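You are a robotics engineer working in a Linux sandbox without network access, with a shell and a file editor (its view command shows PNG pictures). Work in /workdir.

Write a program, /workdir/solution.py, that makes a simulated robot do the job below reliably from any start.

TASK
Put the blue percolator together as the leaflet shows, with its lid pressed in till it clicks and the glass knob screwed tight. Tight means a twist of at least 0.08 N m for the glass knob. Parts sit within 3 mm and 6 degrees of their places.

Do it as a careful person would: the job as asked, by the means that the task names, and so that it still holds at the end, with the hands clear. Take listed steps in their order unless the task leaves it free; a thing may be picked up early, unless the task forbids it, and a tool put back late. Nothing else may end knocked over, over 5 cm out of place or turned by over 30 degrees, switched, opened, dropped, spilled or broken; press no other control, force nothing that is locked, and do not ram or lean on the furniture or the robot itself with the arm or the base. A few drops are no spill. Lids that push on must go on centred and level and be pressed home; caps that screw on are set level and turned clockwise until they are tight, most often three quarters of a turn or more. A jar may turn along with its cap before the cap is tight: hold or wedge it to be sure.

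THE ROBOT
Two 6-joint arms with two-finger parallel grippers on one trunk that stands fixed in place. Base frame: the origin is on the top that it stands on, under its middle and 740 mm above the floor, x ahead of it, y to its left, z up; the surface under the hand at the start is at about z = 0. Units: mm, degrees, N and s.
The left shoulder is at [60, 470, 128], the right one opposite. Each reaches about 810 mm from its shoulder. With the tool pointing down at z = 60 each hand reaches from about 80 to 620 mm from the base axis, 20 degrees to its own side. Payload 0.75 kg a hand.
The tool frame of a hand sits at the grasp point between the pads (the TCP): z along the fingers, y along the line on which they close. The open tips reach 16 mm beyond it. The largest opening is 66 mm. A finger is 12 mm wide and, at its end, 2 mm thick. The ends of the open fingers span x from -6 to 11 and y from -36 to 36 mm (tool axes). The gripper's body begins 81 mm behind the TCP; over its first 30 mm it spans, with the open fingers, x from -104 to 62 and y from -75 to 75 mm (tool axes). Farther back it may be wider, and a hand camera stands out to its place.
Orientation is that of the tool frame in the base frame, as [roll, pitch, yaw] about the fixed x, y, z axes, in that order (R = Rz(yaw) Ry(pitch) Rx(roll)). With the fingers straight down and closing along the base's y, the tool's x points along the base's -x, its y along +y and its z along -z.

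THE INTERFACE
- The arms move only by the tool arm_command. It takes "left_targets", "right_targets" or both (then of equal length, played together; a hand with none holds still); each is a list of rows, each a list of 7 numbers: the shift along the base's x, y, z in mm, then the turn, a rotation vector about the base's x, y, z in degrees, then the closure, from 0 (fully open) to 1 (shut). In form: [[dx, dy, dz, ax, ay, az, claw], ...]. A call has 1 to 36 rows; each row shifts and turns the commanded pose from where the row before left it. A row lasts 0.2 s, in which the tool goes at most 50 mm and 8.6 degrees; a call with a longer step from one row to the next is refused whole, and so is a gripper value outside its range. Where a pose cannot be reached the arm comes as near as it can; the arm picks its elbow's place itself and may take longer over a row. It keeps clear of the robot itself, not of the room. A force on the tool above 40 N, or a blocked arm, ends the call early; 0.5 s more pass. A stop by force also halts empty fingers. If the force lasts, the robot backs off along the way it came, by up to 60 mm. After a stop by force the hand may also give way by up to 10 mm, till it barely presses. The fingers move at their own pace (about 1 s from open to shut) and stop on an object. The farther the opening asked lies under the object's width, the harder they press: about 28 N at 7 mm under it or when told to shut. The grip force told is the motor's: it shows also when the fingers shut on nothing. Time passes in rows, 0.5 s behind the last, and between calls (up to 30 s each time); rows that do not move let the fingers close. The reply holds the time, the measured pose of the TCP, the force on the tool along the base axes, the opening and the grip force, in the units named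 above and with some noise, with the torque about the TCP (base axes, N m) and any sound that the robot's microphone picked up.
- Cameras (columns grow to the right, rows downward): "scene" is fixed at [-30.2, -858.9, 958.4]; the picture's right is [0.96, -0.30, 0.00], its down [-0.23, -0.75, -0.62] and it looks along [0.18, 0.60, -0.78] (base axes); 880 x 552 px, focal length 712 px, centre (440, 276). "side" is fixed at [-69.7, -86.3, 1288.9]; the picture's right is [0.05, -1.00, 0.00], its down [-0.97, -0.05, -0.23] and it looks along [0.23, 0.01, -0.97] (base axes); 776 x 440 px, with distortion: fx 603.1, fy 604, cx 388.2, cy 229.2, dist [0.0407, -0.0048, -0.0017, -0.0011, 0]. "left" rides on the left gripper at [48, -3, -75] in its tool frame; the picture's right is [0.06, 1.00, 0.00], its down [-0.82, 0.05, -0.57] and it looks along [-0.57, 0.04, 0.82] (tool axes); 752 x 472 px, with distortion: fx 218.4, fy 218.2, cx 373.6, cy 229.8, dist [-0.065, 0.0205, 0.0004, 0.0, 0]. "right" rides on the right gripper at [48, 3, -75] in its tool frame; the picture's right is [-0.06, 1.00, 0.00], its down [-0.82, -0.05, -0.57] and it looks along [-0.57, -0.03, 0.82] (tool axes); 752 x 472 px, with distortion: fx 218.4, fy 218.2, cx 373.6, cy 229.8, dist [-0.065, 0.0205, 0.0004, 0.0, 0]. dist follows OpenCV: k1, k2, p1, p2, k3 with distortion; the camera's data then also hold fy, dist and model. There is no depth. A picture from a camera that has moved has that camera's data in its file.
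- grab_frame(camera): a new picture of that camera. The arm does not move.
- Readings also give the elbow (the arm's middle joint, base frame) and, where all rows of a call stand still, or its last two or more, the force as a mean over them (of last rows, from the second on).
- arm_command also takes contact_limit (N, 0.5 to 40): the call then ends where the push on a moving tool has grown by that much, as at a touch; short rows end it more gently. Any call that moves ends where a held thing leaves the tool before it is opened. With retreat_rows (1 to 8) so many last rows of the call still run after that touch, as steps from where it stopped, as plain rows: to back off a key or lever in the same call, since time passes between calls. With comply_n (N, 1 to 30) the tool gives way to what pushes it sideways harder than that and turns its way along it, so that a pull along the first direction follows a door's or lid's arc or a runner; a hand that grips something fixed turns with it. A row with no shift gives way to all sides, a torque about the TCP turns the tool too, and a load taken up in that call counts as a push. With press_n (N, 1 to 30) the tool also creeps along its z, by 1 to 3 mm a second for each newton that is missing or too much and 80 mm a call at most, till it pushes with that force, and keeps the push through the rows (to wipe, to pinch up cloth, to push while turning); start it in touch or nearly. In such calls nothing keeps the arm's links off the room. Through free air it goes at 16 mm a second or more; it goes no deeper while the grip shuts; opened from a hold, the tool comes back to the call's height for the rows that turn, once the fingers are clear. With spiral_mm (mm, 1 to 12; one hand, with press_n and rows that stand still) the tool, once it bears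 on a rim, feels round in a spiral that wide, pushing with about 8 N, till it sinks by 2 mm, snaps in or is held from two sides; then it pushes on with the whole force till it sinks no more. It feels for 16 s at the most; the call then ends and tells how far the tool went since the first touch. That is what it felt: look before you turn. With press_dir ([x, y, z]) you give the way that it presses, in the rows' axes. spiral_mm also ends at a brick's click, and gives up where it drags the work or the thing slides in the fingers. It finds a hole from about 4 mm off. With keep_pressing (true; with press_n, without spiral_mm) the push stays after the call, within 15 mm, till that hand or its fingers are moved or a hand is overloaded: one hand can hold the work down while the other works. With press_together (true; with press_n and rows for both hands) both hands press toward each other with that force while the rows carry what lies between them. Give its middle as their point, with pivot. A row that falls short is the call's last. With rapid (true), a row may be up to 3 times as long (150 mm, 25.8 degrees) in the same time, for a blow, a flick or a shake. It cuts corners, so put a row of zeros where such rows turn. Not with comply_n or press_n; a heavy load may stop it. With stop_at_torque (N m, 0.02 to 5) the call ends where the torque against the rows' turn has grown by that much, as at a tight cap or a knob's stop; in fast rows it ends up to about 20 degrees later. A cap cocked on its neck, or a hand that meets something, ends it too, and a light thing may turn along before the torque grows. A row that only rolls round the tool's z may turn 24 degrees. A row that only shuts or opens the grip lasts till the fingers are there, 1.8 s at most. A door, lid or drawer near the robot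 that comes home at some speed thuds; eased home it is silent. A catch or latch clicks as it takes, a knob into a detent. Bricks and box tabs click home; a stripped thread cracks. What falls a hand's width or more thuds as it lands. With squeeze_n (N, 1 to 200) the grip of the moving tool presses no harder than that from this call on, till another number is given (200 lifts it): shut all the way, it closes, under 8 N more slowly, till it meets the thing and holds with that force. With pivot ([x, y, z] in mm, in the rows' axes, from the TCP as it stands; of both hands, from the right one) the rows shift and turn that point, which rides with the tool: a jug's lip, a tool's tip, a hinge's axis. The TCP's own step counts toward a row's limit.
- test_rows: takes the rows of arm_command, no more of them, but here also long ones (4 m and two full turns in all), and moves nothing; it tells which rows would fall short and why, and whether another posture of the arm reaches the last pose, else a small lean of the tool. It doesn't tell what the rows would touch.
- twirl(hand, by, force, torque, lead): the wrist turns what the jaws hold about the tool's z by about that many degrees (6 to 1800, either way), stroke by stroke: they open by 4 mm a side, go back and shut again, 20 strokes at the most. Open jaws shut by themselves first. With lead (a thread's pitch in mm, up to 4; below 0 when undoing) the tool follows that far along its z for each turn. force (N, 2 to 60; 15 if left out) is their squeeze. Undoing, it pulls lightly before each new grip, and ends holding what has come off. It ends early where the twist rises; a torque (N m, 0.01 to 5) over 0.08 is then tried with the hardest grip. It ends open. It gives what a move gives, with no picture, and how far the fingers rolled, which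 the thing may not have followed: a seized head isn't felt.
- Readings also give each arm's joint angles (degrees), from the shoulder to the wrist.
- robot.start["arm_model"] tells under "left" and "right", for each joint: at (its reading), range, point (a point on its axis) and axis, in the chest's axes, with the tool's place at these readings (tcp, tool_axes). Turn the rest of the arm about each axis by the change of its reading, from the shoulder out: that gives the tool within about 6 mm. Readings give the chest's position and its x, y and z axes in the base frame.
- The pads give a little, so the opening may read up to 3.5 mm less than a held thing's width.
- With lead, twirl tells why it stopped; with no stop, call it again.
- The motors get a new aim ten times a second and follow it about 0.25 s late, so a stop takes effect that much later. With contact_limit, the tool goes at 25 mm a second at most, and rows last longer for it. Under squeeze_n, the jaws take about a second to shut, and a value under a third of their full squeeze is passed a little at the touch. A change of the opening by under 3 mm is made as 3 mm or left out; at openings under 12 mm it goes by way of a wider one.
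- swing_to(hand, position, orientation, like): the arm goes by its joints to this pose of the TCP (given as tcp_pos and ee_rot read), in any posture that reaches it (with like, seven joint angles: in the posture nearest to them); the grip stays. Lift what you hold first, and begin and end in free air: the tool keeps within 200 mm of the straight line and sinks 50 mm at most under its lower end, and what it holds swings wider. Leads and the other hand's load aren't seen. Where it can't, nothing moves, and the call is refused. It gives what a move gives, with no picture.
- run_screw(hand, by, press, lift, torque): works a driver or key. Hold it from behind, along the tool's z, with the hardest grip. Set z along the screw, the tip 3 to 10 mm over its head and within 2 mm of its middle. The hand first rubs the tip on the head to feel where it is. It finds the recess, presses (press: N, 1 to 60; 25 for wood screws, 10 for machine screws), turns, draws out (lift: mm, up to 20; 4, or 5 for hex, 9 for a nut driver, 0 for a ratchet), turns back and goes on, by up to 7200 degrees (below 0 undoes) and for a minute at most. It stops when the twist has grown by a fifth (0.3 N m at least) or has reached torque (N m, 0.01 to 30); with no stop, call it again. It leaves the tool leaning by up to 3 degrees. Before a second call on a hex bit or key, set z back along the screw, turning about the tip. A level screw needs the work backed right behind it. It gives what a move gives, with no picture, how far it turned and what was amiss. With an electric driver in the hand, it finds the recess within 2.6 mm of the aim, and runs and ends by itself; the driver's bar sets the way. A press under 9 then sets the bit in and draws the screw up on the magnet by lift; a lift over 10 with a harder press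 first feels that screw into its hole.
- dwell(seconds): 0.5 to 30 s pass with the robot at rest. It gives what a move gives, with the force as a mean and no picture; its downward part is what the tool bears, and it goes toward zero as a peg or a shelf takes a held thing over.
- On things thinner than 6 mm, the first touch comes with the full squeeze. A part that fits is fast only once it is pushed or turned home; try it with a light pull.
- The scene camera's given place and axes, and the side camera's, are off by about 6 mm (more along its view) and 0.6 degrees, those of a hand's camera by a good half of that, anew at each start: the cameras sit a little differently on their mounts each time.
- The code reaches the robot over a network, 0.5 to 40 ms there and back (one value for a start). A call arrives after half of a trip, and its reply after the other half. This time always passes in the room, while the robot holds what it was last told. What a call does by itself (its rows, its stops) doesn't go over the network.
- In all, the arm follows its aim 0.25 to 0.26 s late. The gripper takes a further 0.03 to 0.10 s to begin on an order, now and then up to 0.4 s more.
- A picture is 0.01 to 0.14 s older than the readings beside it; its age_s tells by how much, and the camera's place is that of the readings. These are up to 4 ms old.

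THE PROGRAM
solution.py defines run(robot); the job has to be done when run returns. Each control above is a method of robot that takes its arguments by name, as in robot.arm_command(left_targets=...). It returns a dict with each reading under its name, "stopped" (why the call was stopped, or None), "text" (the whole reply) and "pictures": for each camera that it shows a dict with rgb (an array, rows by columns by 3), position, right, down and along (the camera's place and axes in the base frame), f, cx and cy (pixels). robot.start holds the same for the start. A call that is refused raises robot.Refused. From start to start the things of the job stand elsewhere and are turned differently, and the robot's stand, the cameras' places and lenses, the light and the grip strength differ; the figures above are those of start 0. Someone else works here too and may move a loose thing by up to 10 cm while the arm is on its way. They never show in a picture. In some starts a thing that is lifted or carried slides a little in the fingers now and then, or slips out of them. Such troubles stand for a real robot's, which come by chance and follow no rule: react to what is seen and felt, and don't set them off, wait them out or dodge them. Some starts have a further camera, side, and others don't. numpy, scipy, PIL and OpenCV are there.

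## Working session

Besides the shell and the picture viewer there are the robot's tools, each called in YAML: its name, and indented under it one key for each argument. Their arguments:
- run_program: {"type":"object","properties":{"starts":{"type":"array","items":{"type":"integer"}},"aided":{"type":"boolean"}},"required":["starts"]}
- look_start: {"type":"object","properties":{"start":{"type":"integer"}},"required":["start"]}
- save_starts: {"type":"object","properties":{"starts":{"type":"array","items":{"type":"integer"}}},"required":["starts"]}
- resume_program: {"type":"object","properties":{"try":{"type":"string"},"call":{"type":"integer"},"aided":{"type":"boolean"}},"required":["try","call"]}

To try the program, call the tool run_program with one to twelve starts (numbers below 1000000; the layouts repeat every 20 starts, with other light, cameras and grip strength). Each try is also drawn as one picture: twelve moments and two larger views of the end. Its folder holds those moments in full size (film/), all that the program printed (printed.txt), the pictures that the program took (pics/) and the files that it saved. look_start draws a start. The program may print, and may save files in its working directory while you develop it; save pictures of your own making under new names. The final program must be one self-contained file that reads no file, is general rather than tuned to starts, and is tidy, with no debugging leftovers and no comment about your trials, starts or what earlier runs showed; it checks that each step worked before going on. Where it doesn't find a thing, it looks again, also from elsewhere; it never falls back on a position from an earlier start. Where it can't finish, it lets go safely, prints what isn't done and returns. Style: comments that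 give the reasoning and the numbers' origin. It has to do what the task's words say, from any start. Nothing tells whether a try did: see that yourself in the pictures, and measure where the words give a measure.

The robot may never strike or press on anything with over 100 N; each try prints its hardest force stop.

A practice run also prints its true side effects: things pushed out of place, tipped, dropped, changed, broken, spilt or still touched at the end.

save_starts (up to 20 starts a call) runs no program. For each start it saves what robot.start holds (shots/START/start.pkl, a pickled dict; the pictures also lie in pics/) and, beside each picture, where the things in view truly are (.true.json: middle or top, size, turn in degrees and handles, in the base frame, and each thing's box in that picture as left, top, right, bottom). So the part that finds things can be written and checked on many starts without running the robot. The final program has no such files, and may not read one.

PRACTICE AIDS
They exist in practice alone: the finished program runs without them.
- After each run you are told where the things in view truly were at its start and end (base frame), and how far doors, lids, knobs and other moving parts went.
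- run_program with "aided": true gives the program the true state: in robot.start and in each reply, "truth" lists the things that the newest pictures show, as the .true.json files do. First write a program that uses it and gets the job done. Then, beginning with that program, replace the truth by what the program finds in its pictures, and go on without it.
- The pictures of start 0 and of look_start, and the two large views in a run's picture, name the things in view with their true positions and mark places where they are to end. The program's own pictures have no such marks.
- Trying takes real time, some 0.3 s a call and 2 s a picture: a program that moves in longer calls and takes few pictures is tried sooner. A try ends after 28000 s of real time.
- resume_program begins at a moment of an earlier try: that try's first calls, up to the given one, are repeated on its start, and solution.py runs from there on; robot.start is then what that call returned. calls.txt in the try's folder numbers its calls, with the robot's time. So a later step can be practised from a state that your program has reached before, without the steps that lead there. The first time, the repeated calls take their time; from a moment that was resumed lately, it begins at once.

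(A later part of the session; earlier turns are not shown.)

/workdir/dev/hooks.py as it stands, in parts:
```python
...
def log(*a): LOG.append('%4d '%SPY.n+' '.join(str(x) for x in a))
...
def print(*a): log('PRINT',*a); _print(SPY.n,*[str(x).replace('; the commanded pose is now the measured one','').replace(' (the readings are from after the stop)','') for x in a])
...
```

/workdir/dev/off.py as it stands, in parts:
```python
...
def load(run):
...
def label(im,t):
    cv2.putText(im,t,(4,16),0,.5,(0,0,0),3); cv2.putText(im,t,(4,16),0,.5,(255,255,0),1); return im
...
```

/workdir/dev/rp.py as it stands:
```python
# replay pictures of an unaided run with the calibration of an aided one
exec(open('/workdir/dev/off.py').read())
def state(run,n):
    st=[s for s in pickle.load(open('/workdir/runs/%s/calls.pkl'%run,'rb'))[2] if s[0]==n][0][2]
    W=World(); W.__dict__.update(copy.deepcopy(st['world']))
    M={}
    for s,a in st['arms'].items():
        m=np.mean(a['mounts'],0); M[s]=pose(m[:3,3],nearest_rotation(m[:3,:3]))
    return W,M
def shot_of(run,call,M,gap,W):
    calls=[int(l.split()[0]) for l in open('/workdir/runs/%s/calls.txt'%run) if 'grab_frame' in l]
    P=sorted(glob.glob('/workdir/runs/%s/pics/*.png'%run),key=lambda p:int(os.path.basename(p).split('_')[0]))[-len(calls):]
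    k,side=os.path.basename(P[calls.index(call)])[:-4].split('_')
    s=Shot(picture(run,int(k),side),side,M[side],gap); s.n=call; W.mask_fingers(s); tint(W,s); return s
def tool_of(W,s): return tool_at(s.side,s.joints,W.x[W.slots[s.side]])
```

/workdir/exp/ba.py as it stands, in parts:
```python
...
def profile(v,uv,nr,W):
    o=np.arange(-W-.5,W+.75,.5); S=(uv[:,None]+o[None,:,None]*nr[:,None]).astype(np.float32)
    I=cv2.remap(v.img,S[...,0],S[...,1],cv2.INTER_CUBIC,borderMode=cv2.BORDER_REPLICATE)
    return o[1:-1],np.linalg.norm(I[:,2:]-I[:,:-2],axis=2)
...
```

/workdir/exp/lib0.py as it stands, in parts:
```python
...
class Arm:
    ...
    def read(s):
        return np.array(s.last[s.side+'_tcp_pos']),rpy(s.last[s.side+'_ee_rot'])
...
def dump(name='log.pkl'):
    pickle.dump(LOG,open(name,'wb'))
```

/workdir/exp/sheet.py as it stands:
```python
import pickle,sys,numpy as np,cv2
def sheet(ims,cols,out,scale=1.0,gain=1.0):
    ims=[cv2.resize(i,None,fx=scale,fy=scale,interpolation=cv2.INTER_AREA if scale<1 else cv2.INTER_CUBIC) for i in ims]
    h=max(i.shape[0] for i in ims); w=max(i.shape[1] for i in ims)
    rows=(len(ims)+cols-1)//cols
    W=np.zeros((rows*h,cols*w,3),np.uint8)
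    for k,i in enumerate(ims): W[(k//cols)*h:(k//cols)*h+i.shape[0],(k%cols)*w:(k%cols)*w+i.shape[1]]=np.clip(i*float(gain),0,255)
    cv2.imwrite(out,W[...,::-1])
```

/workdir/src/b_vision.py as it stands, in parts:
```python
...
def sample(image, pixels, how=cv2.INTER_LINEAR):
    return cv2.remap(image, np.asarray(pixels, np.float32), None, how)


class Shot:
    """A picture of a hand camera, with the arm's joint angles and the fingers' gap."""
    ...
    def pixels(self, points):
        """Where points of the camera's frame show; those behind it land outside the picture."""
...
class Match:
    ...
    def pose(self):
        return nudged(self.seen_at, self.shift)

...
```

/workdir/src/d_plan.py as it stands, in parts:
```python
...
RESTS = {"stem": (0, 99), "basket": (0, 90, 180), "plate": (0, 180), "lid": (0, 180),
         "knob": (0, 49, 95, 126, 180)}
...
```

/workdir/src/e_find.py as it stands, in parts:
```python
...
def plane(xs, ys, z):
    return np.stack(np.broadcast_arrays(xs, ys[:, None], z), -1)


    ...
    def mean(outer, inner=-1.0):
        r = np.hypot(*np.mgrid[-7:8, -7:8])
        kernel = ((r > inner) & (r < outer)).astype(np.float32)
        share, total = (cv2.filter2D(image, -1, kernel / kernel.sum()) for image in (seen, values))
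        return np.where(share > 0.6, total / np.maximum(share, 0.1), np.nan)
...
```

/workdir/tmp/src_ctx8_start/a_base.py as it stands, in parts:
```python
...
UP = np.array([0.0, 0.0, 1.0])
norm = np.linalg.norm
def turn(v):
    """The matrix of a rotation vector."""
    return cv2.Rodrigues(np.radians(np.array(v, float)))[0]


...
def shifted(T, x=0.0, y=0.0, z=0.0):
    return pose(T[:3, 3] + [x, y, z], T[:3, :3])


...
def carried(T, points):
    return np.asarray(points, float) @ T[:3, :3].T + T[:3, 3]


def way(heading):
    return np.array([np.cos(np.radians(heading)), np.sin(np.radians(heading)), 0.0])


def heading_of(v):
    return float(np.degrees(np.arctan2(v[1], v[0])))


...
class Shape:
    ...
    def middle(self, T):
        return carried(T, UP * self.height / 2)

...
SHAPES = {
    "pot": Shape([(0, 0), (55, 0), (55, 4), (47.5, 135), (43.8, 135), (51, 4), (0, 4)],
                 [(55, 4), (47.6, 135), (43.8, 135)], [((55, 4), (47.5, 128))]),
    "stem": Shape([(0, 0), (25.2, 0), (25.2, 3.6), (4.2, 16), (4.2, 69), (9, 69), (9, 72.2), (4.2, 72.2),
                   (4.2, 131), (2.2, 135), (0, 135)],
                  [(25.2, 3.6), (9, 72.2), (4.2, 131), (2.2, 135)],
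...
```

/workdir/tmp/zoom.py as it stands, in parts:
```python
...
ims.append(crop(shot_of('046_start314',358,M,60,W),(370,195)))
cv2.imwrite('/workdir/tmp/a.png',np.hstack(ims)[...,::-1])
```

```bash
cd /workdir; cat > dev/kn3.py <<'E'
exec(open('/workdir/dev/off.py').read())
C=[c for f in sorted(glob.glob('/workdir/tmp/kn/*.pkl')) for c in pickle.load(open(f,'rb'))]
for c in C:
    S=[]
    for d in c['shots']: s=Shot.__new__(Shot); s.__dict__.update(d); S.append(s)
    c['shots']=S
def model(shot,T,w=(1,1,.35),prof=None):
    prof=SHAPES['knob'].profile if prof is None else prof
    L=np.zeros((2,*shot.green.shape),np.uint8)
    for layer,corners in zip(L,(prof[:3],prof[3:])):
        p=shot.pixels(carried(T,[r*way(a)+z*UP for r,z in corners for a in range(0,360,15)]))
        cv2.fillConvexPoly(layer,cv2.convexHull(np.round(16*p).astype(np.int32)),1,cv2.LINE_8,4)
    a,b=L.astype(np.float32)
    return np.maximum(w[0]*a,w[1]*b)+w[2]*a*b
def likeness(shot,T,k=0.38,w=(1,1,.35),blur=1.3,prof=None,rim=9):
    m=cv2.GaussianBlur(model(shot,T,w,prof),(0,0),blur)
    near=(cv2.dilate((m>.5).astype(np.uint8),np.ones((rim,rim)))>0)&(shot.free>0)
    if near.sum()<50 or m[near].std()<.05: return 0,0
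    return np.corrcoef(m[near],(shot.green+k*shot.blue)[near])[0,1],near.sum()
def test(tag,f,show=6):
    R=[]
    for c in C:
        sc={}
        for k in c['cands']: sc[k['lean']]=max(sc.get(k['lean'],-9),f(c,k))
        tl=c['truth']['tilt']; true=min(sc,key=lambda l:abs(l-tl)); o=max((l for l in sc if l!=true),key=sc.get)
        R.append((sc[true]-sc[o],c['run'],c['n'],c['kind'],tl,o,sc[true]))
    R.sort(); print(tag,'n',len(R),'wrong',{k:'%d/%d'%(sum(r[0]<0 and r[3]==k for r in R),sum(r[3]==k for r in R)) for k in('pick','inspect')},'quantiles',np.percentile([r[0] for r in R],[5,25,50]))
    for r in R[:show]: print('    %.3f'%r[0],*r[1:6],'%.2f'%r[6])
def unexpl(c,k,which='poses',**kw):
    L=np.array([likeness(s,T,**kw) for s,T in zip(c['shots'],k[which])]); w=np.sqrt(L[:,1])
    return -np.sum(w*np.log(1-L[:,0]))/max(w.sum(),1)
if __name__=='__main__':
    test('edges',lambda c,k:k['share'],0)
    test('tint',unexpl)
    test('tint final',lambda c,k:unexpl(c,k,'final'))
    test('tint k0',lambda c,k:unexpl(c,k,k=0))
E
time python3 dev/kn3.py
```

```text
edges n 211 wrong {'pick': '16/174', 'inspect': '3/37'} quantiles [-0.01  0.04  0.06]
tint n 211 wrong {'pick': '7/174', 'inspect': '2/37'} quantiles [0.05 0.31 0.43]
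    -0.624 033_start225 413 pick 0 49 0.94
    -0.408 046_start312 487 inspect 126 49 3.05
    -0.215 029_start63 951 pick 0 180 3.57
    -0.209 030_start200 433 pick 0 180 2.70
    -0.133 045_start239 434 pick 0 126 2.13
    -0.123 034_start239 362 pick 0 126 2.11
tint final n 211 wrong {'pick': '2/174', 'inspect': '1/37'} quantiles [0.19 0.47 0.61]
    -0.458 033_start225 413 pick 0 49 0.93
    -0.391 046_start312 487 inspect 126 49 2.64
    -0.130 029_start90 749 pick 180 0 3.51
    0.091 029_start61 918 pick 180 95 2.09
    0.111 046_start312 496 pick 126 49 2.41
    0.118 029_start96 772 pick 49 126 2.07Traceback (most recent call last):
  File "/workdir/dev/kn3.py", line 36, in <module>
    test('tint k0',lambda c,k:unexpl(c,k,k=0))
    ~~~~^^^^^^^^^^^^^^^^^^^^^^^^^^^^^^^^^^^^^^
  File "/workdir/dev/kn3.py", line 24, in test
    for k in c['cands']: sc[k['lean']]=max(sc.get(k['lean'],-9),f(c,k))
                                                                ~^^^^^
  File "/workdir/dev/kn3.py", line 36, in <lambda>
    test('tint k0',lambda c,k:unexpl(c,k,k=0))
                              ~~~~~~^^^^^^^^^
TypeError: unexpl() got multiple values for argument 'k'

real	0m29.848s
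user	0m29.697s
sys	0m0.111s
```

```bash
cd /workdir && cat > tmp/kv.py <<'E'
exec(open('/workdir/dev/kn3.py').read().split("if __name__")[0])
want=[('033_start225',413),('046_start312',487),('029_start90',749),('029_start61',918),('046_start312',496),('045_start239',434)]
rows=[]
for w in want:
    c=[c for c in C if (c['run'],c['n'])==w][0]; tl=c['truth']['tilt']; true=min(RESTS['knob'],key=lambda l:abs(l-tl))
    kt=max((k for k in c['cands'] if k['lean']==true),key=lambda k:unexpl(c,k,'final')); ko=max((k for k in c['cands'] if k['lean']!=true),key=lambda k:unexpl(c,k,'final'))
    row=[]; print(w,c['truth'],'az',heading_of(kt['T'][:3,2]),heading_of(ko['T'][:3,2]))
    for k in (kt,ko):
      for s,T in zip(c['shots'],k['final']):
        g=np.clip((s.green+.38*s.blue)/.25,0,1)*255; m=model(s,T); ys,xs=np.nonzero(m); 
        cx,cy,h=(xs.mean(),ys.mean(),np.ptp(xs)*.5+10) if len(xs) else (75,75,70); z=125/h; A=np.array([[z,0,125-cx*z],[0,z,125-cy*z]])
        im=cv2.warpAffine(g.astype(np.uint8),A,(250,250),flags=cv2.INTER_CUBIC)[...,None].repeat(3,2)
        mm=cv2.warpAffine(cv2.GaussianBlur(m,(0,0),.7),A,(250,250),flags=cv2.INTER_CUBIC)
        for th in (.5,1.17): cv2.drawContours(im,cv2.findContours((mm>th).astype(np.uint8),0,1)[0],-1,(0,0,255),1)
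        row.append(label(im,'%d %.3f'%(k['lean'],likeness(s,T)[0])))
    rows.append(np.hstack(row))
cv2.imwrite('/workdir/tmp/a.png',np.vstack(rows))
E
python3 tmp/kv.py
```

```text
('033_start225', 413) {'name': 'glass knob', 'centre': [267.0, -399.0, 15.0], 'size': [34.0, 34.0, 30.0], 'yaw': -9.0, 'tilt': 0, 'foot_top_z': [0.0, 30.0]} az 65.48389789423311 171.05897220039537
('046_start312', 487) {'tilt': 126} az 62.26865774713933 -144.97754165577376
('029_start90', 749) {'name': 'glass knob', 'centre': [163.0, -364.0, 15.0], 'size': [34.0, 34.0, 30.0], 'yaw': -143.0, 'tilt': 180, 'foot_top_z': [0.0, 30.0]} az 111.52056502662226 41.917469820540255
('029_start61', 918) {'name': 'glass knob', 'centre': [111.0, -212.0, 15.0], 'size': [34.0, 34.0, 30.0], 'yaw': -8.0, 'tilt': 180, 'foot_top_z': [0.0, 30.0]} az -60.693153877944034 97.22799607271597
('046_start312', 496) {'tilt': 126} az -22.169036995154784 174.52300816285464
('045_start239', 434) {'name': 'glass knob', 'centre': [78.0, -337.0, 15.0], 'size': [34.0, 34.0, 30.0], 'yaw': 132.0, 'tilt': 0, 'foot_top_z': [0.0, 30.0]} az 159.29659208528838 114.08153372643892
```

View /workdir/tmp/a.png

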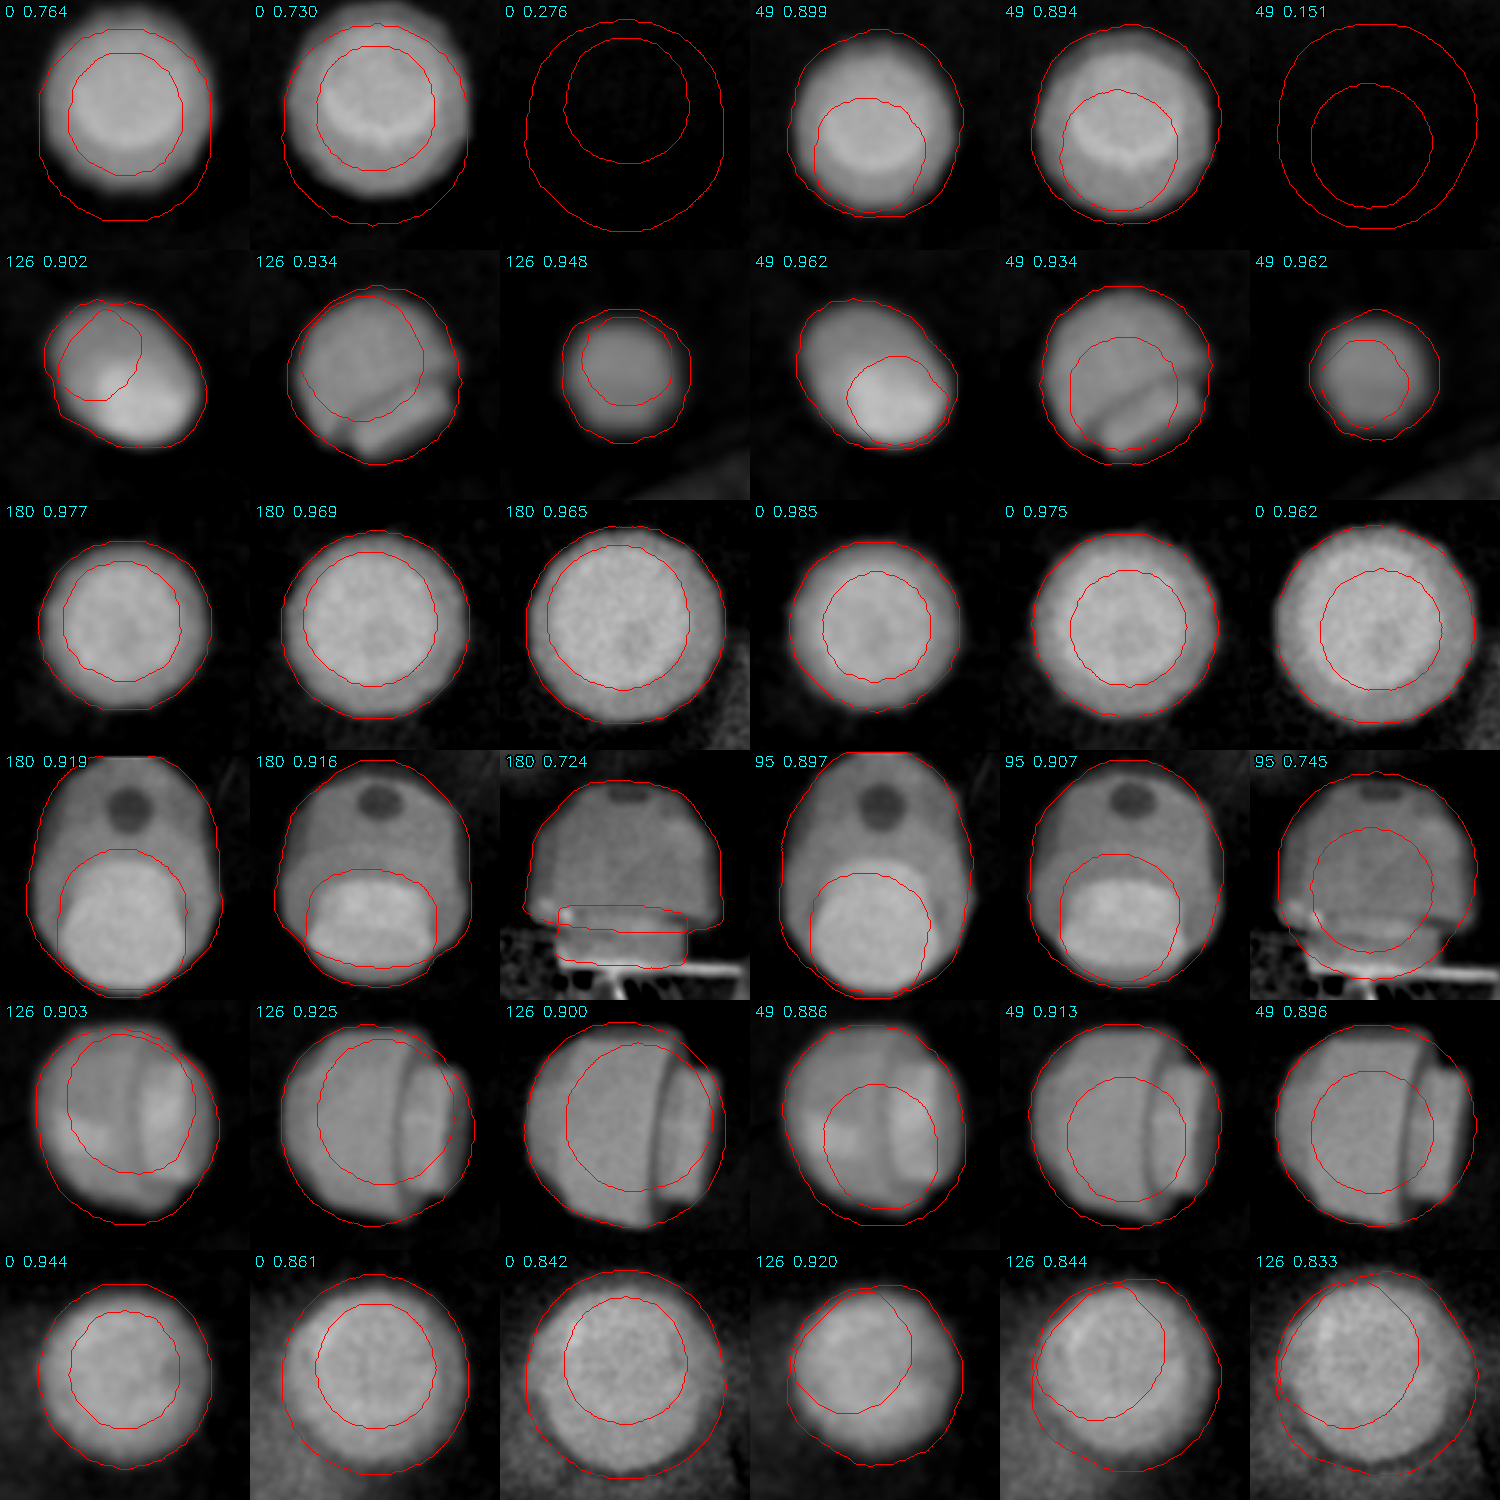

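```bash
cd /workdir && python3 -c "import cv2;print(cv2.__version__)"; cat > dev/kn4.py <<'E'
exec(open('/workdir/dev/kn3.py').read().split("def model")[0])
cv2.setNumThreads(1)
PAR=dict(k=.38,over=.35,blur=1.3,rim=4,dil=3,shrink=1.0,collar=1.0)
RING=np.array([way(a) for a in range(0,360,15)])
def glass_map(shot,T,shifts):
    P=SHAPES['knob'].profile.copy(); P[3:,0]*=PAR['shrink']
    pieces=[shot.pixels(carried(T,np.vstack([r*RING+z*UP for r,z in c]))) for c in (P[:3],P[3:])]
    corner=np.floor(np.vstack(pieces).min(0))-PAR['rim']; size=(np.vstack(pieces).max(0)-corner+PAR['rim']+1).astype(int).clip(1,200)
    a,b=(cv2.fillConvexPoly(np.zeros(size[::-1]*2,np.float32),cv2.convexHull(np.round(16*(2*(p-corner)+.5)).astype(np.int32)),1,8,4) for p in pieces)
    m=cv2.GaussianBlur(cv2.resize(np.maximum(PAR['collar']*a,b)+PAR['over']*a*b,tuple(size),interpolation=cv2.INTER_AREA),(0,0),PAR['blur'])
    mid=SHAPES['knob'].middle(T); mv=shot.pixels(mid+shifts)-shot.pixels(mid); reach=int(min(abs(mv).max(),60))+3
    img=np.clip(shot.green+PAR['k']*shot.blue,0,.25)*shot.free
    patch=cv2.warpAffine(img.astype(np.float32),np.c_[np.eye(2),reach-corner],tuple(size+2*reach))
    r=cv2.matchTemplate(patch,m,cv2.TM_CCOEFF_NORMED)
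    return sample(cv2.dilate(r,np.ones((PAR['dil'],)*2)),mv+reach),size.mean()
def find(c):
    place=c['place']
    for span,skip in ((14,6),(3,1)):
        offs=plane(*[np.linspace(-span,span,21)]*2,0.0); sc={}
        for lean in RESTS['knob']:
            for h in range(0,360,10*skip) if lean%180 else [0]:
                T=pose(R=turn(lean*way(h+90))); sh=SHAPES['knob']; T=shifted(T,*place-sh.middle(T)*[1,1,0]-sh.span(T)[0]*UP)
                L=[glass_map(s,s.C@T,offs@s.C[:3,:3].T) for s in c['shots']]
                tot=-sum(w*np.log(1-r) for r,w in L)/sum(w for r,w in L)
                if tot.max()>sc.get(lean,(-9,))[0]: sc[lean]=(tot.max(),h,offs.reshape(-1,3)[tot.argmax()])
        place=place+max(sc.values(),key=lambda e:e[0])[2]
    return sc
def test(sel,show=6,**kw):
    old=dict(PAR); PAR.update(kw); R=[]
    for c in sel:
        sc=find(c); tl=c['truth']['tilt']; true=min(sc,key=lambda l:abs(l-tl)); o=max((l for l in sc if l!=true),key=lambda l:sc[l][0])
        R.append((sc[true][0]-sc[o][0],c['run'],c['n'],c['kind'],tl,o,sc[true][0],sc[true][1]))
    PAR.update(old)
    R.sort(); print(kw,'n',len(R),'wrong',{k:'%d/%d'%(sum(r[0]<0 and r[3]==k for r in R),sum(r[3]==k for r in R)) for k in('pick','inspect')},'quantiles',np.percentile([r[0] for r in R],[2,5,25,50]),'true',np.percentile([r[6] for r in R],[0,5,50]),flush=True)
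    for r in R[:show]: print('    %.3f'%r[0],*r[1:6],'%.2f az %d'%r[6:])
    return R
C=[c for c in C if (c['run'],c['n'])!=('033_start225',413)]
E
cat > tmp/k1.py <<'E'
exec(open('/workdir/dev/kn4.py').read())
t=time.time(); R=test(C,14,**eval(sys.argv[1])); print(time.time()-t); pickle.dump(R,open('/workdir/tmp/k1_%s.pkl'%sys.argv[2],'wb'))
E
(python3 tmp/k1.py "dict()" a > tmp/o1 & python3 tmp/k1.py "dict(k=0)" b > tmp/o2; wait); cat tmp/o1 tmp/o2
```

```text
4.12.0
{} n 210 wrong {'pick': '2/173', 'inspect': '1/37'} quantiles [0.06 0.17 0.45 0.55] true [2.16 2.67 3.27]
    -0.474 029_start90 749 pick 180 0 3.41 az 0
    -0.031 046_start312 496 pick 126 49 2.75 az 250
    -0.013 046_start312 487 inspect 126 49 3.35 az 260
    0.010 029_start61 918 pick 180 95 2.50 az 0
    0.058 029_start86 1086 inspect 49 126 2.74 az 220
    0.062 029_start60 837 pick 180 49 2.23 az 0
    0.064 029_start63 760 inspect 0 95 2.75 az 0
    0.065 029_start63 920 inspect 0 95 3.27 az 0
    0.077 029_start71 913 pick 95 49 2.49 az 170
    0.154 029_start64 1246 pick 95 49 2.25 az 300
    0.160 034_start243 563 inspect 49 95 3.23 az 130
    0.186 034_start243 488 inspect 126 49 3.39 az 90
    0.197 029_start86 1177 inspect 95 126 3.20 az 340
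    0.202 029_start64 1093 pick 180 95 2.77 az 0
65.79017448425293
{'k': 0} n 210 wrong {'pick': '1/173', 'inspect': '7/37'} quantiles [-0.07  0.03  0.26  0.42] true [1.42 2.15 3.02]
    -0.270 029_start90 749 pick 180 0 3.04 az 0
    -0.120 029_start63 760 inspect 0 95 1.42 az 0
    -0.083 029_start63 863 inspect 0 95 2.21 az 0
    -0.083 029_start63 822 inspect 0 95 2.14 az 0
    -0.068 029_start63 920 inspect 0 95 2.10 az 0
    -0.062 046_start312 487 inspect 126 95 3.21 az 190
    -0.061 029_start61 886 inspect 180 49 1.91 az 0
    -0.052 029_start86 1086 inspect 49 126 2.47 az 230
    0.016 029_start60 837 pick 180 49 2.03 az 0
    0.020 029_start61 918 pick 180 95 2.26 az 0
    0.028 045_start239 434 pick 0 126 2.09 az 0
    0.029 034_start239 362 pick 0 126 2.10 az 0
    0.032 029_start63 1013 inspect 0 95 2.17 az 0
    0.046 034_start243 501 pick 126 49 1.96 az 90
66.76833510398865
```

```bash
cd /workdir && cat > tmp/k2.py <<'E'
exec(open('/workdir/dev/kn4.py').read())
R={(r[1],r[2],r[3]):r for r in pickle.load(open('/workdir/tmp/k1_a.pkl','rb'))}
sh=SHAPES['knob']
def rest(lean,h,place):
    T=pose(R=turn(lean*way(h+90))); return shifted(T,*place-sh.middle(T)*[1,1,0]-sh.span(T)[0]*UP)
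sel=[c for i,c in enumerate(C) if c['truth']['tilt'] or i%12==0]; V=[]
for c in sel:
    r=R[c['run'],c['n'],c['kind']]; lean=min(RESTS['knob'],key=lambda l:abs(l-r[4]))
    for s in c['shots']:
        place=c['place']
        for span in (14,3,1):
            offs=plane(*[np.linspace(-span,span,21)]*2,0.0); PAR['dil']=1
            m,w=glass_map(s,s.C@rest(lean,r[7],place),offs@s.C[:3,:3].T); place=place+offs.reshape(-1,3)[m.argmax()]
        if w>55 and m.max()>.8: V.append((s,s.C@rest(lean,r[7],place),lean,m.max()))
print(len(V)); pickle.dump([(v[0].__dict__,*v[1:]) for v in V],open('/workdir/tmp/k2.pkl','wb'))
# gallery by view angle, in a virtual camera that looks at the knob with its axis up
rows=[]
for s,T,lean,r in V:
    mid=sh.middle(T); z=mid/norm(mid); ang=np.degrees(np.arccos(-z@T[:3,2])); y=-(T[:3,2]-z*(z@T[:3,2])); y/=norm(y); x=np.cross(y,z)
    g=plane(np.linspace(-21,21,180),np.linspace(-21,21,180),0.); P=mid+g[...,:1]*x+g[...,1:2]*y
    im=(np.clip(sample(s.green+.38*s.blue,s.pixels(P),cv2.INTER_CUBIC)/.25,0,1)*255).astype(np.uint8)[...,None].repeat(3,2)
    if norm(mid)<125: rows.append((ang,label(im,'%.0f d%.0f l%d'%(ang,norm(mid),lean))))
rows.sort(key=lambda r:r[0]); I=[rows[int(k)][1] for k in np.linspace(0,len(rows)-1,min(32,len(rows)//8*8))]
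cv2.imwrite('/workdir/tmp/a.png',np.vstack([np.hstack(I[i:i+8]) for i in range(0,len(I),8)]))
E
python3 tmp/k2.py
```

```text
127
```

View /workdir/tmp/a.png

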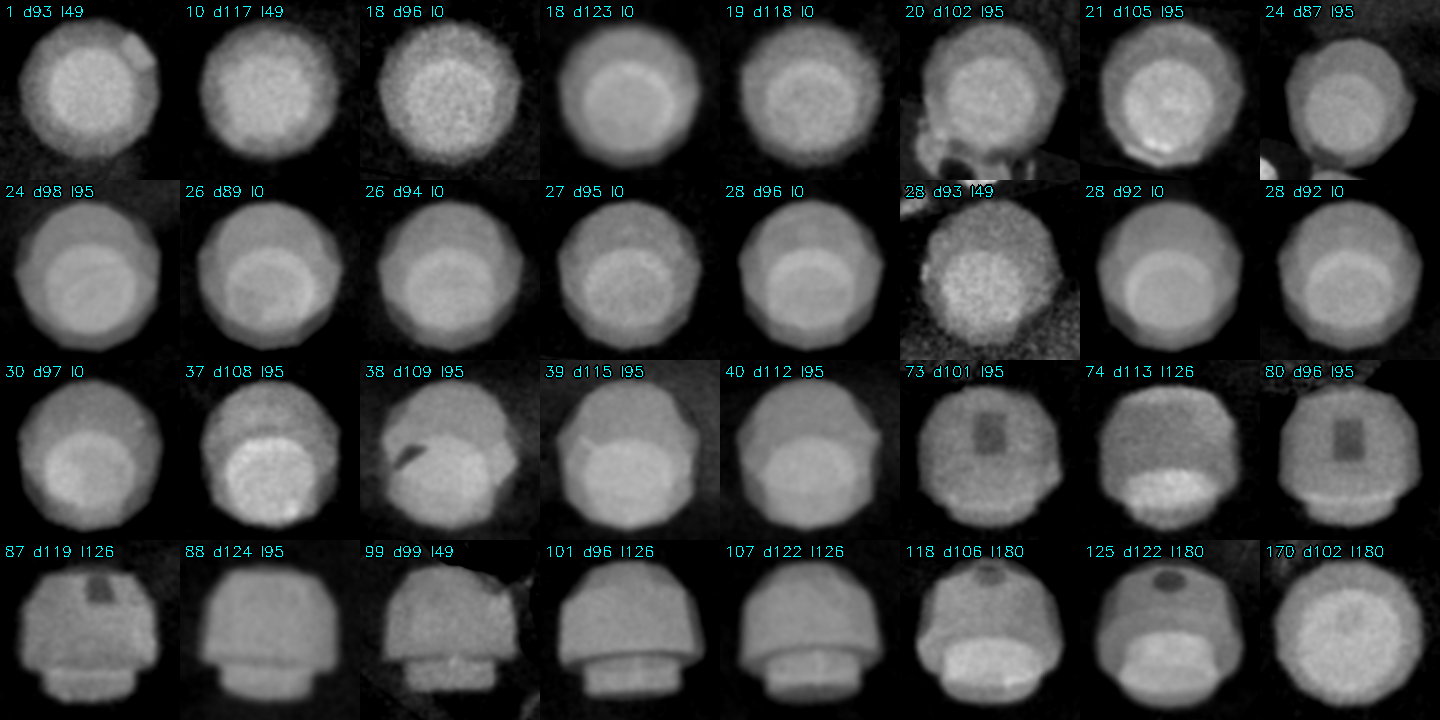

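```bash
cd /workdir && cat > tmp/k3.py <<'E'
exec(open('/workdir/dev/kn4.py').read())
V=[]
for d,T,lean,r in pickle.load(open('/workdir/tmp/k2.pkl','rb')):
    s=Shot.__new__(Shot); s.__dict__.update(d)
    if r>.9: V.append((s,T))
print(len(V)); PAR['dil']=1
offs=plane(*[np.linspace(-1.5,1.5,13)]*2,0.0)
def f(p):
    SHAPES['knob'].profile=np.array([(0,p[0]),(p[1],p[0]),(p[1],p[2]),(p[3],p[4]),(p[5],p[6]),(p[7],p[8]),(3,p[9]),(0,p[9])],float); PAR['over']=p[10]/5; PAR['blur']=p[11]/2; PAR['collar']=p[12]/5
    return np.mean([-np.log(1-glass_map(s,T,offs)[0].max()) for s,T in V])
p=np.array([0,11,7.5,17,7.5,16,20,11,27.5,30,1.75,2.6,5.]); best=f(p); print(best)
for step in (1,.5,.5,.25,.25):
    for i in range(len(p)):
        for sg in (1,-1):
            while True:
                q=p.copy(); q[i]+=sg*step; v=f(q)
                if v<=best+1e-4: break
                p,best=q,v
    print(step,p,best,flush=True)
E
time python3 tmp/k3.py
```

```text
122Traceback (most recent call last):
  File "/workdir/tmp/k3.py", line 11, in <module>
    p=np.array([0,11,7.5,17,7.5,16,20,11,27.5,30,1.75,2.6,5.]); best=f(p); print(best)
                                                                     ~^^^
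  File "/workdir/tmp/k3.py", line 10, in f
    return np.mean([-np.log(1-glass_map(s,T,offs)[0].max()) for s,T in V])
                              ~~~~~~~~~^^^^^^^^^^
  File "<string>", line 14, in glass_map
cv2.error: OpenCV(4.12.0) /io/opencv/modules/imgproc/src/templmatch.cpp:1168: error: (-215:Assertion failed) (depth == CV_8U || depth == CV_32F) && type == _templ.type() && _img.dims() <= 2 in function 'matchTemplate'


real	0m0.248s
user	0m0.178s
sys	0m0.069s
```

```bash
cd /workdir && sed -i 's/r=cv2.matchTemplate(patch,m,/r=cv2.matchTemplate(patch,m.astype(np.float32),/' dev/kn4.py && time python3 tmp/k3.py
```

```text
122
3.1943073
1 [ 1.   11.    7.5  16.    8.5  15.   20.   11.   27.5  30.    1.75  4.6   5.  ] 3.95631
0.5 [ 1.5  10.5   8.   16.    8.5  15.   20.   11.   27.5  30.5   1.75  4.6   5.  ] 3.9735796
0.5 [ 1.   10.5   8.   16.    8.5  15.   20.   11.   27.   30.    1.75  4.6   5.  ] 3.9771361
0.25 [ 1.   10.5   7.75 16.    8.   15.   20.   11.   27.   30.25  1.75  4.85  5.  ] 3.9862413
0.25 [ 1.   10.5   7.25 16.    8.   15.   20.   11.   27.   30.25  1.75  4.85  5.  ] 3.9881115
real	0m14.037s
user	0m13.948s
sys	0m0.088s
```

```bash
cd /workdir && sed -i "s/P\[3:,0\]\*=PAR\['shrink'\]/P[:,0]*=PAR['shrink']/" dev/kn4.py && (python3 tmp/k1.py "dict(shrink=.95,blur=2.3)" a > tmp/o1 & python3 tmp/k1.py "dict(shrink=.95,blur=2.3,dil=5)" b > tmp/o2; wait;  python3 tmp/k1.py "dict(shrink=.95,blur=2.3,dil=1)" c > tmp/o3 & python3 tmp/k1.py "dict(shrink=.95,blur=2.3,k=.2)" b > tmp/o4; wait); for i in 1 2 3 4; do head -9 tmp/o$i; done
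```

```text
{'shrink': 0.95, 'blur': 2.3} n 210 wrong {'pick': '2/173', 'inspect': '1/37'} quantiles [0.05 0.13 0.43 0.65] true [2.29 3.06 4.16]
    -0.123 034_start231 484 pick 0 126 3.41 az 0
    -0.082 045_start251 534 pick 0 126 3.45 az 0
    -0.022 046_start312 487 inspect 126 49 3.99 az 250
    0.012 029_start63 760 inspect 0 126 3.08 az 0
    0.048 027_start96 447 pick 0 126 3.51 az 0
    0.069 029_start63 920 inspect 0 95 3.68 az 0
    0.106 029_start71 979 pick 0 126 3.71 az 0
    0.111 034_start238 340 pick 0 180 3.21 az 0
{'shrink': 0.95, 'blur': 2.3, 'dil': 5} n 210 wrong {'pick': '2/173', 'inspect': '1/37'} quantiles [0.05 0.12 0.43 0.64] true [2.45 3.11 4.15]
    -0.123 034_start231 484 pick 0 126 3.41 az 0
    -0.036 045_start251 534 pick 0 126 3.49 az 0
    -0.022 046_start312 487 inspect 126 49 3.99 az 250
    0.034 029_start63 920 inspect 0 95 3.65 az 0
    0.046 027_start96 447 pick 0 126 3.51 az 0
    0.047 029_start63 760 inspect 0 95 3.17 az 0
    0.099 029_start63 863 inspect 0 126 3.75 az 0
    0.103 045_start239 434 pick 0 180 2.76 az 0
{'shrink': 0.95, 'blur': 2.3, 'dil': 1} n 210 wrong {'pick': '1/173', 'inspect': '0/37'} quantiles [0.07 0.13 0.39 0.61] true [2.38 3.   4.04]
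    -0.084 034_start231 484 pick 0 126 3.38 az 0
    0.040 046_start312 487 inspect 126 49 3.89 az 260
    0.046 045_start251 534 pick 0 126 3.44 az 0
    0.059 034_start238 340 pick 0 180 3.12 az 0
    0.069 034_start243 488 inspect 126 49 3.20 az 90
    0.080 046_start312 496 pick 126 95 3.34 az 250
    0.096 029_start71 747 pick 0 95 2.80 az 0
    0.101 029_start71 913 pick 95 180 3.02 az 170
{'shrink': 0.95, 'blur': 2.3, 'k': 0.2} n 210 wrong {'pick': '0/173', 'inspect': '5/37'} quantiles [-0.01  0.14  0.41  0.57] true [2.51 3.09 4.08]
    -0.244 029_start63 760 inspect 0 95 2.67 az 0
    -0.190 029_start63 920 inspect 0 95 3.54 az 0
    -0.163 029_start63 863 inspect 0 95 3.86 az 0
    -0.022 029_start61 886 inspect 180 49 3.51 az 0
    -0.012 029_start63 822 inspect 0 180 3.92 az 0
    0.001 046_start312 487 inspect 126 49 3.96 az 250
    0.057 029_start71 747 pick 0 95 2.58 az 0
    0.064 028_start79 452 pick 0 180 3.61 az 0
```

```bash
cd /workdir && cat > tmp/kv2.py <<'E'
exec(open('/workdir/dev/kn4.py').read())
want=[('034_start231',484),('045_start251',534),('034_start238',340),('029_start63',760),('029_start71',747),('027_start96',447)]
rows=[]
for w in want:
    c=[c for c in C if (c['run'],c['n'])==w][0]; row=[]
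    for s in c['shots']:
        row.append(cv2.resize(((s.rgb[...,::-1]/255)**.7*255).astype(np.uint8),(200,200)))
        row.append(cv2.resize((np.clip((s.green+.38*s.blue)/.25,0,1)*255*s.free).astype(np.uint8),(200,200))[...,None].repeat(3,2))
    rows.append(np.hstack(row))
cv2.imwrite('/workdir/tmp/a.png',np.vstack(rows))
E
python3 tmp/kv2.py
```

```text
(no output)
```

View /workdir/tmp/a.png

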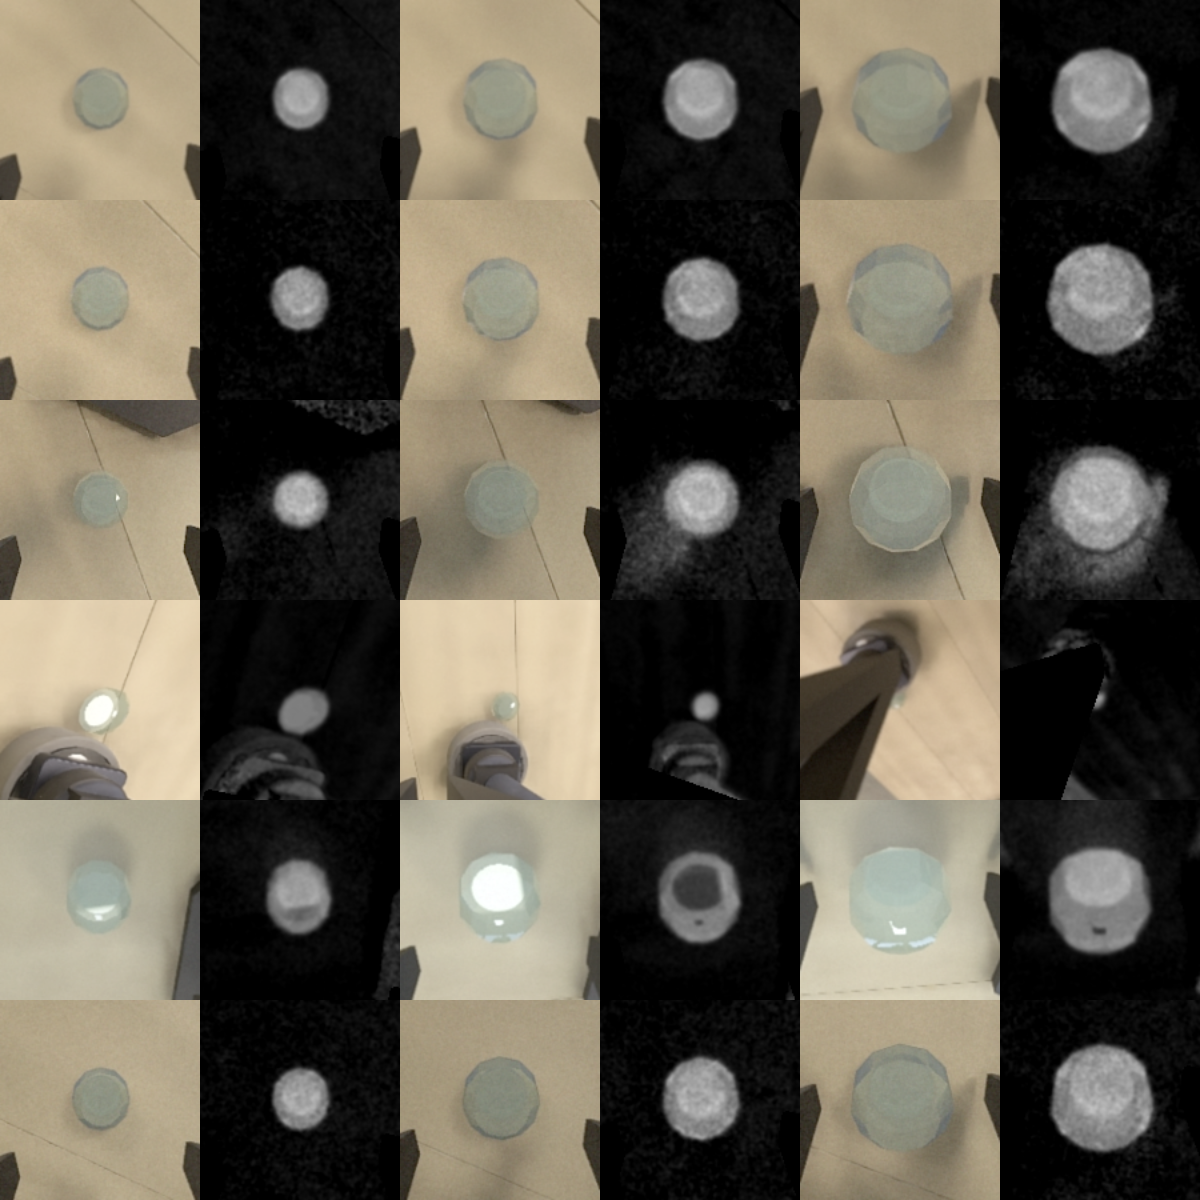

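```bash
cd /workdir && python3 - <<'E'
s=open('dev/kn4.py').read()
s=s.replace("sc[true][0],sc[true][1]))","sc[true][0],sc[true][1],sc[true][0]-sc[0][0]))").replace("'%.2f az %d'%r[6:])","'%.2f az %d vs upright %.2f'%r[6:])")
s=s.replace("    return R\n","    print('   lying vs upright',np.sort([r[8] for r in R if r[4]])[:8])\n    return R\n")
open('dev/kn4.py','w').write(s)
E
sed -i 's/test(C,14/test(C,6/' tmp/k1.py; (python3 tmp/k1.py "dict(shrink=.97,blur=2.3,dil=1)" a > tmp/o1 & python3 tmp/k1.py "dict(shrink=.97,blur=1.8,dil=1)" b > tmp/o2; wait;  python3 tmp/k1.py "dict(shrink=.97,blur=2.0,dil=1,over=.45)" c > tmp/o3 & python3 tmp/k1.py "dict(shrink=.97,blur=2.0,dil=1,k=.3)" b > tmp/o4; wait); cat tmp/o[1-4]
```

```text
{'shrink': 0.97, 'blur': 2.3, 'dil': 1} n 210 wrong {'pick': '0/173', 'inspect': '2/37'} quantiles [0.07 0.18 0.48 0.64] true [2.41 2.91 3.9 ]
    -0.037 034_start243 488 inspect 126 49 3.18 az 90 vs upright 1.24
    -0.003 046_start312 487 inspect 126 49 3.74 az 250 vs upright 0.46
    0.003 029_start63 760 inspect 0 95 2.85 az 0 vs upright 0.00
    0.015 046_start312 496 pick 126 49 3.19 az 250 vs upright 0.75
    0.067 029_start71 913 pick 95 180 2.91 az 170 vs upright 0.87
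    0.111 029_start86 1086 inspect 49 126 3.08 az 230 vs upright 0.95
   lying vs upright [0.46 0.55 0.63 0.66 0.74 0.75 0.76 0.77]
73.05346298217773
{'shrink': 0.97, 'blur': 1.8, 'dil': 1} n 210 wrong {'pick': '1/173', 'inspect': '1/37'} quantiles [0.1  0.2  0.5  0.66] true [2.41 2.91 3.81]
    -0.052 034_start243 488 inspect 126 49 3.11 az 90 vs upright 1.19
    -0.025 046_start312 496 pick 126 49 3.09 az 250 vs upright 0.69
    0.009 046_start312 487 inspect 126 49 3.70 az 260 vs upright 0.54
    0.094 029_start71 913 pick 95 180 2.85 az 170 vs upright 0.85
    0.102 029_start63 760 inspect 0 95 2.89 az 0 vs upright 0.00
    0.112 029_start61 918 pick 180 95 2.62 az 0 vs upright 1.15
   lying vs upright [0.54 0.54 0.55 0.63 0.69 0.7  0.72 0.73]
71.86089563369751
{'shrink': 0.97, 'blur': 2.0, 'dil': 1, 'over': 0.45} n 210 wrong {'pick': '1/173', 'inspect': '1/37'} quantiles [0.12 0.2  0.47 0.65] true [2.47 2.87 3.87]
    -0.043 046_start312 487 inspect 126 49 3.70 az 260 vs upright 0.61
    -0.035 046_start312 496 pick 126 95 3.04 az 250 vs upright 0.69
    0.027 029_start63 760 inspect 0 95 2.84 az 0 vs upright 0.00
    0.057 034_start243 488 inspect 126 49 3.17 az 90 vs upright 1.28
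    0.122 034_start238 340 pick 0 180 3.04 az 0 vs upright 0.00
    0.126 029_start71 913 pick 95 180 2.90 az 170 vs upright 0.97
   lying vs upright [0.61 0.62 0.69 0.75 0.76 0.78 0.81 0.85]
73.49513006210327
{'shrink': 0.97, 'blur': 2.0, 'dil': 1, 'k': 0.3} n 210 wrong {'pick': '0/173', 'inspect': '3/37'} quantiles [0.12 0.2  0.5  0.67] true [2.48 2.88 3.87]
    -0.031 034_start243 488 inspect 126 49 3.14 az 90 vs upright 1.22
    -0.017 046_start312 487 inspect 126 49 3.75 az 260 vs upright 0.48
    -0.016 029_start63 760 inspect 0 95 2.85 az 0 vs upright 0.00
    0.020 046_start312 496 pick 126 49 3.17 az 250 vs upright 0.75
    0.118 029_start71 913 pick 95 180 2.91 az 170 vs upright 0.88
    0.127 029_start61 918 pick 180 95 2.68 az 0 vs upright 1.18
   lying vs upright [0.48 0.55 0.63 0.72 0.74 0.74 0.74 0.75]
71.5082323551178
```

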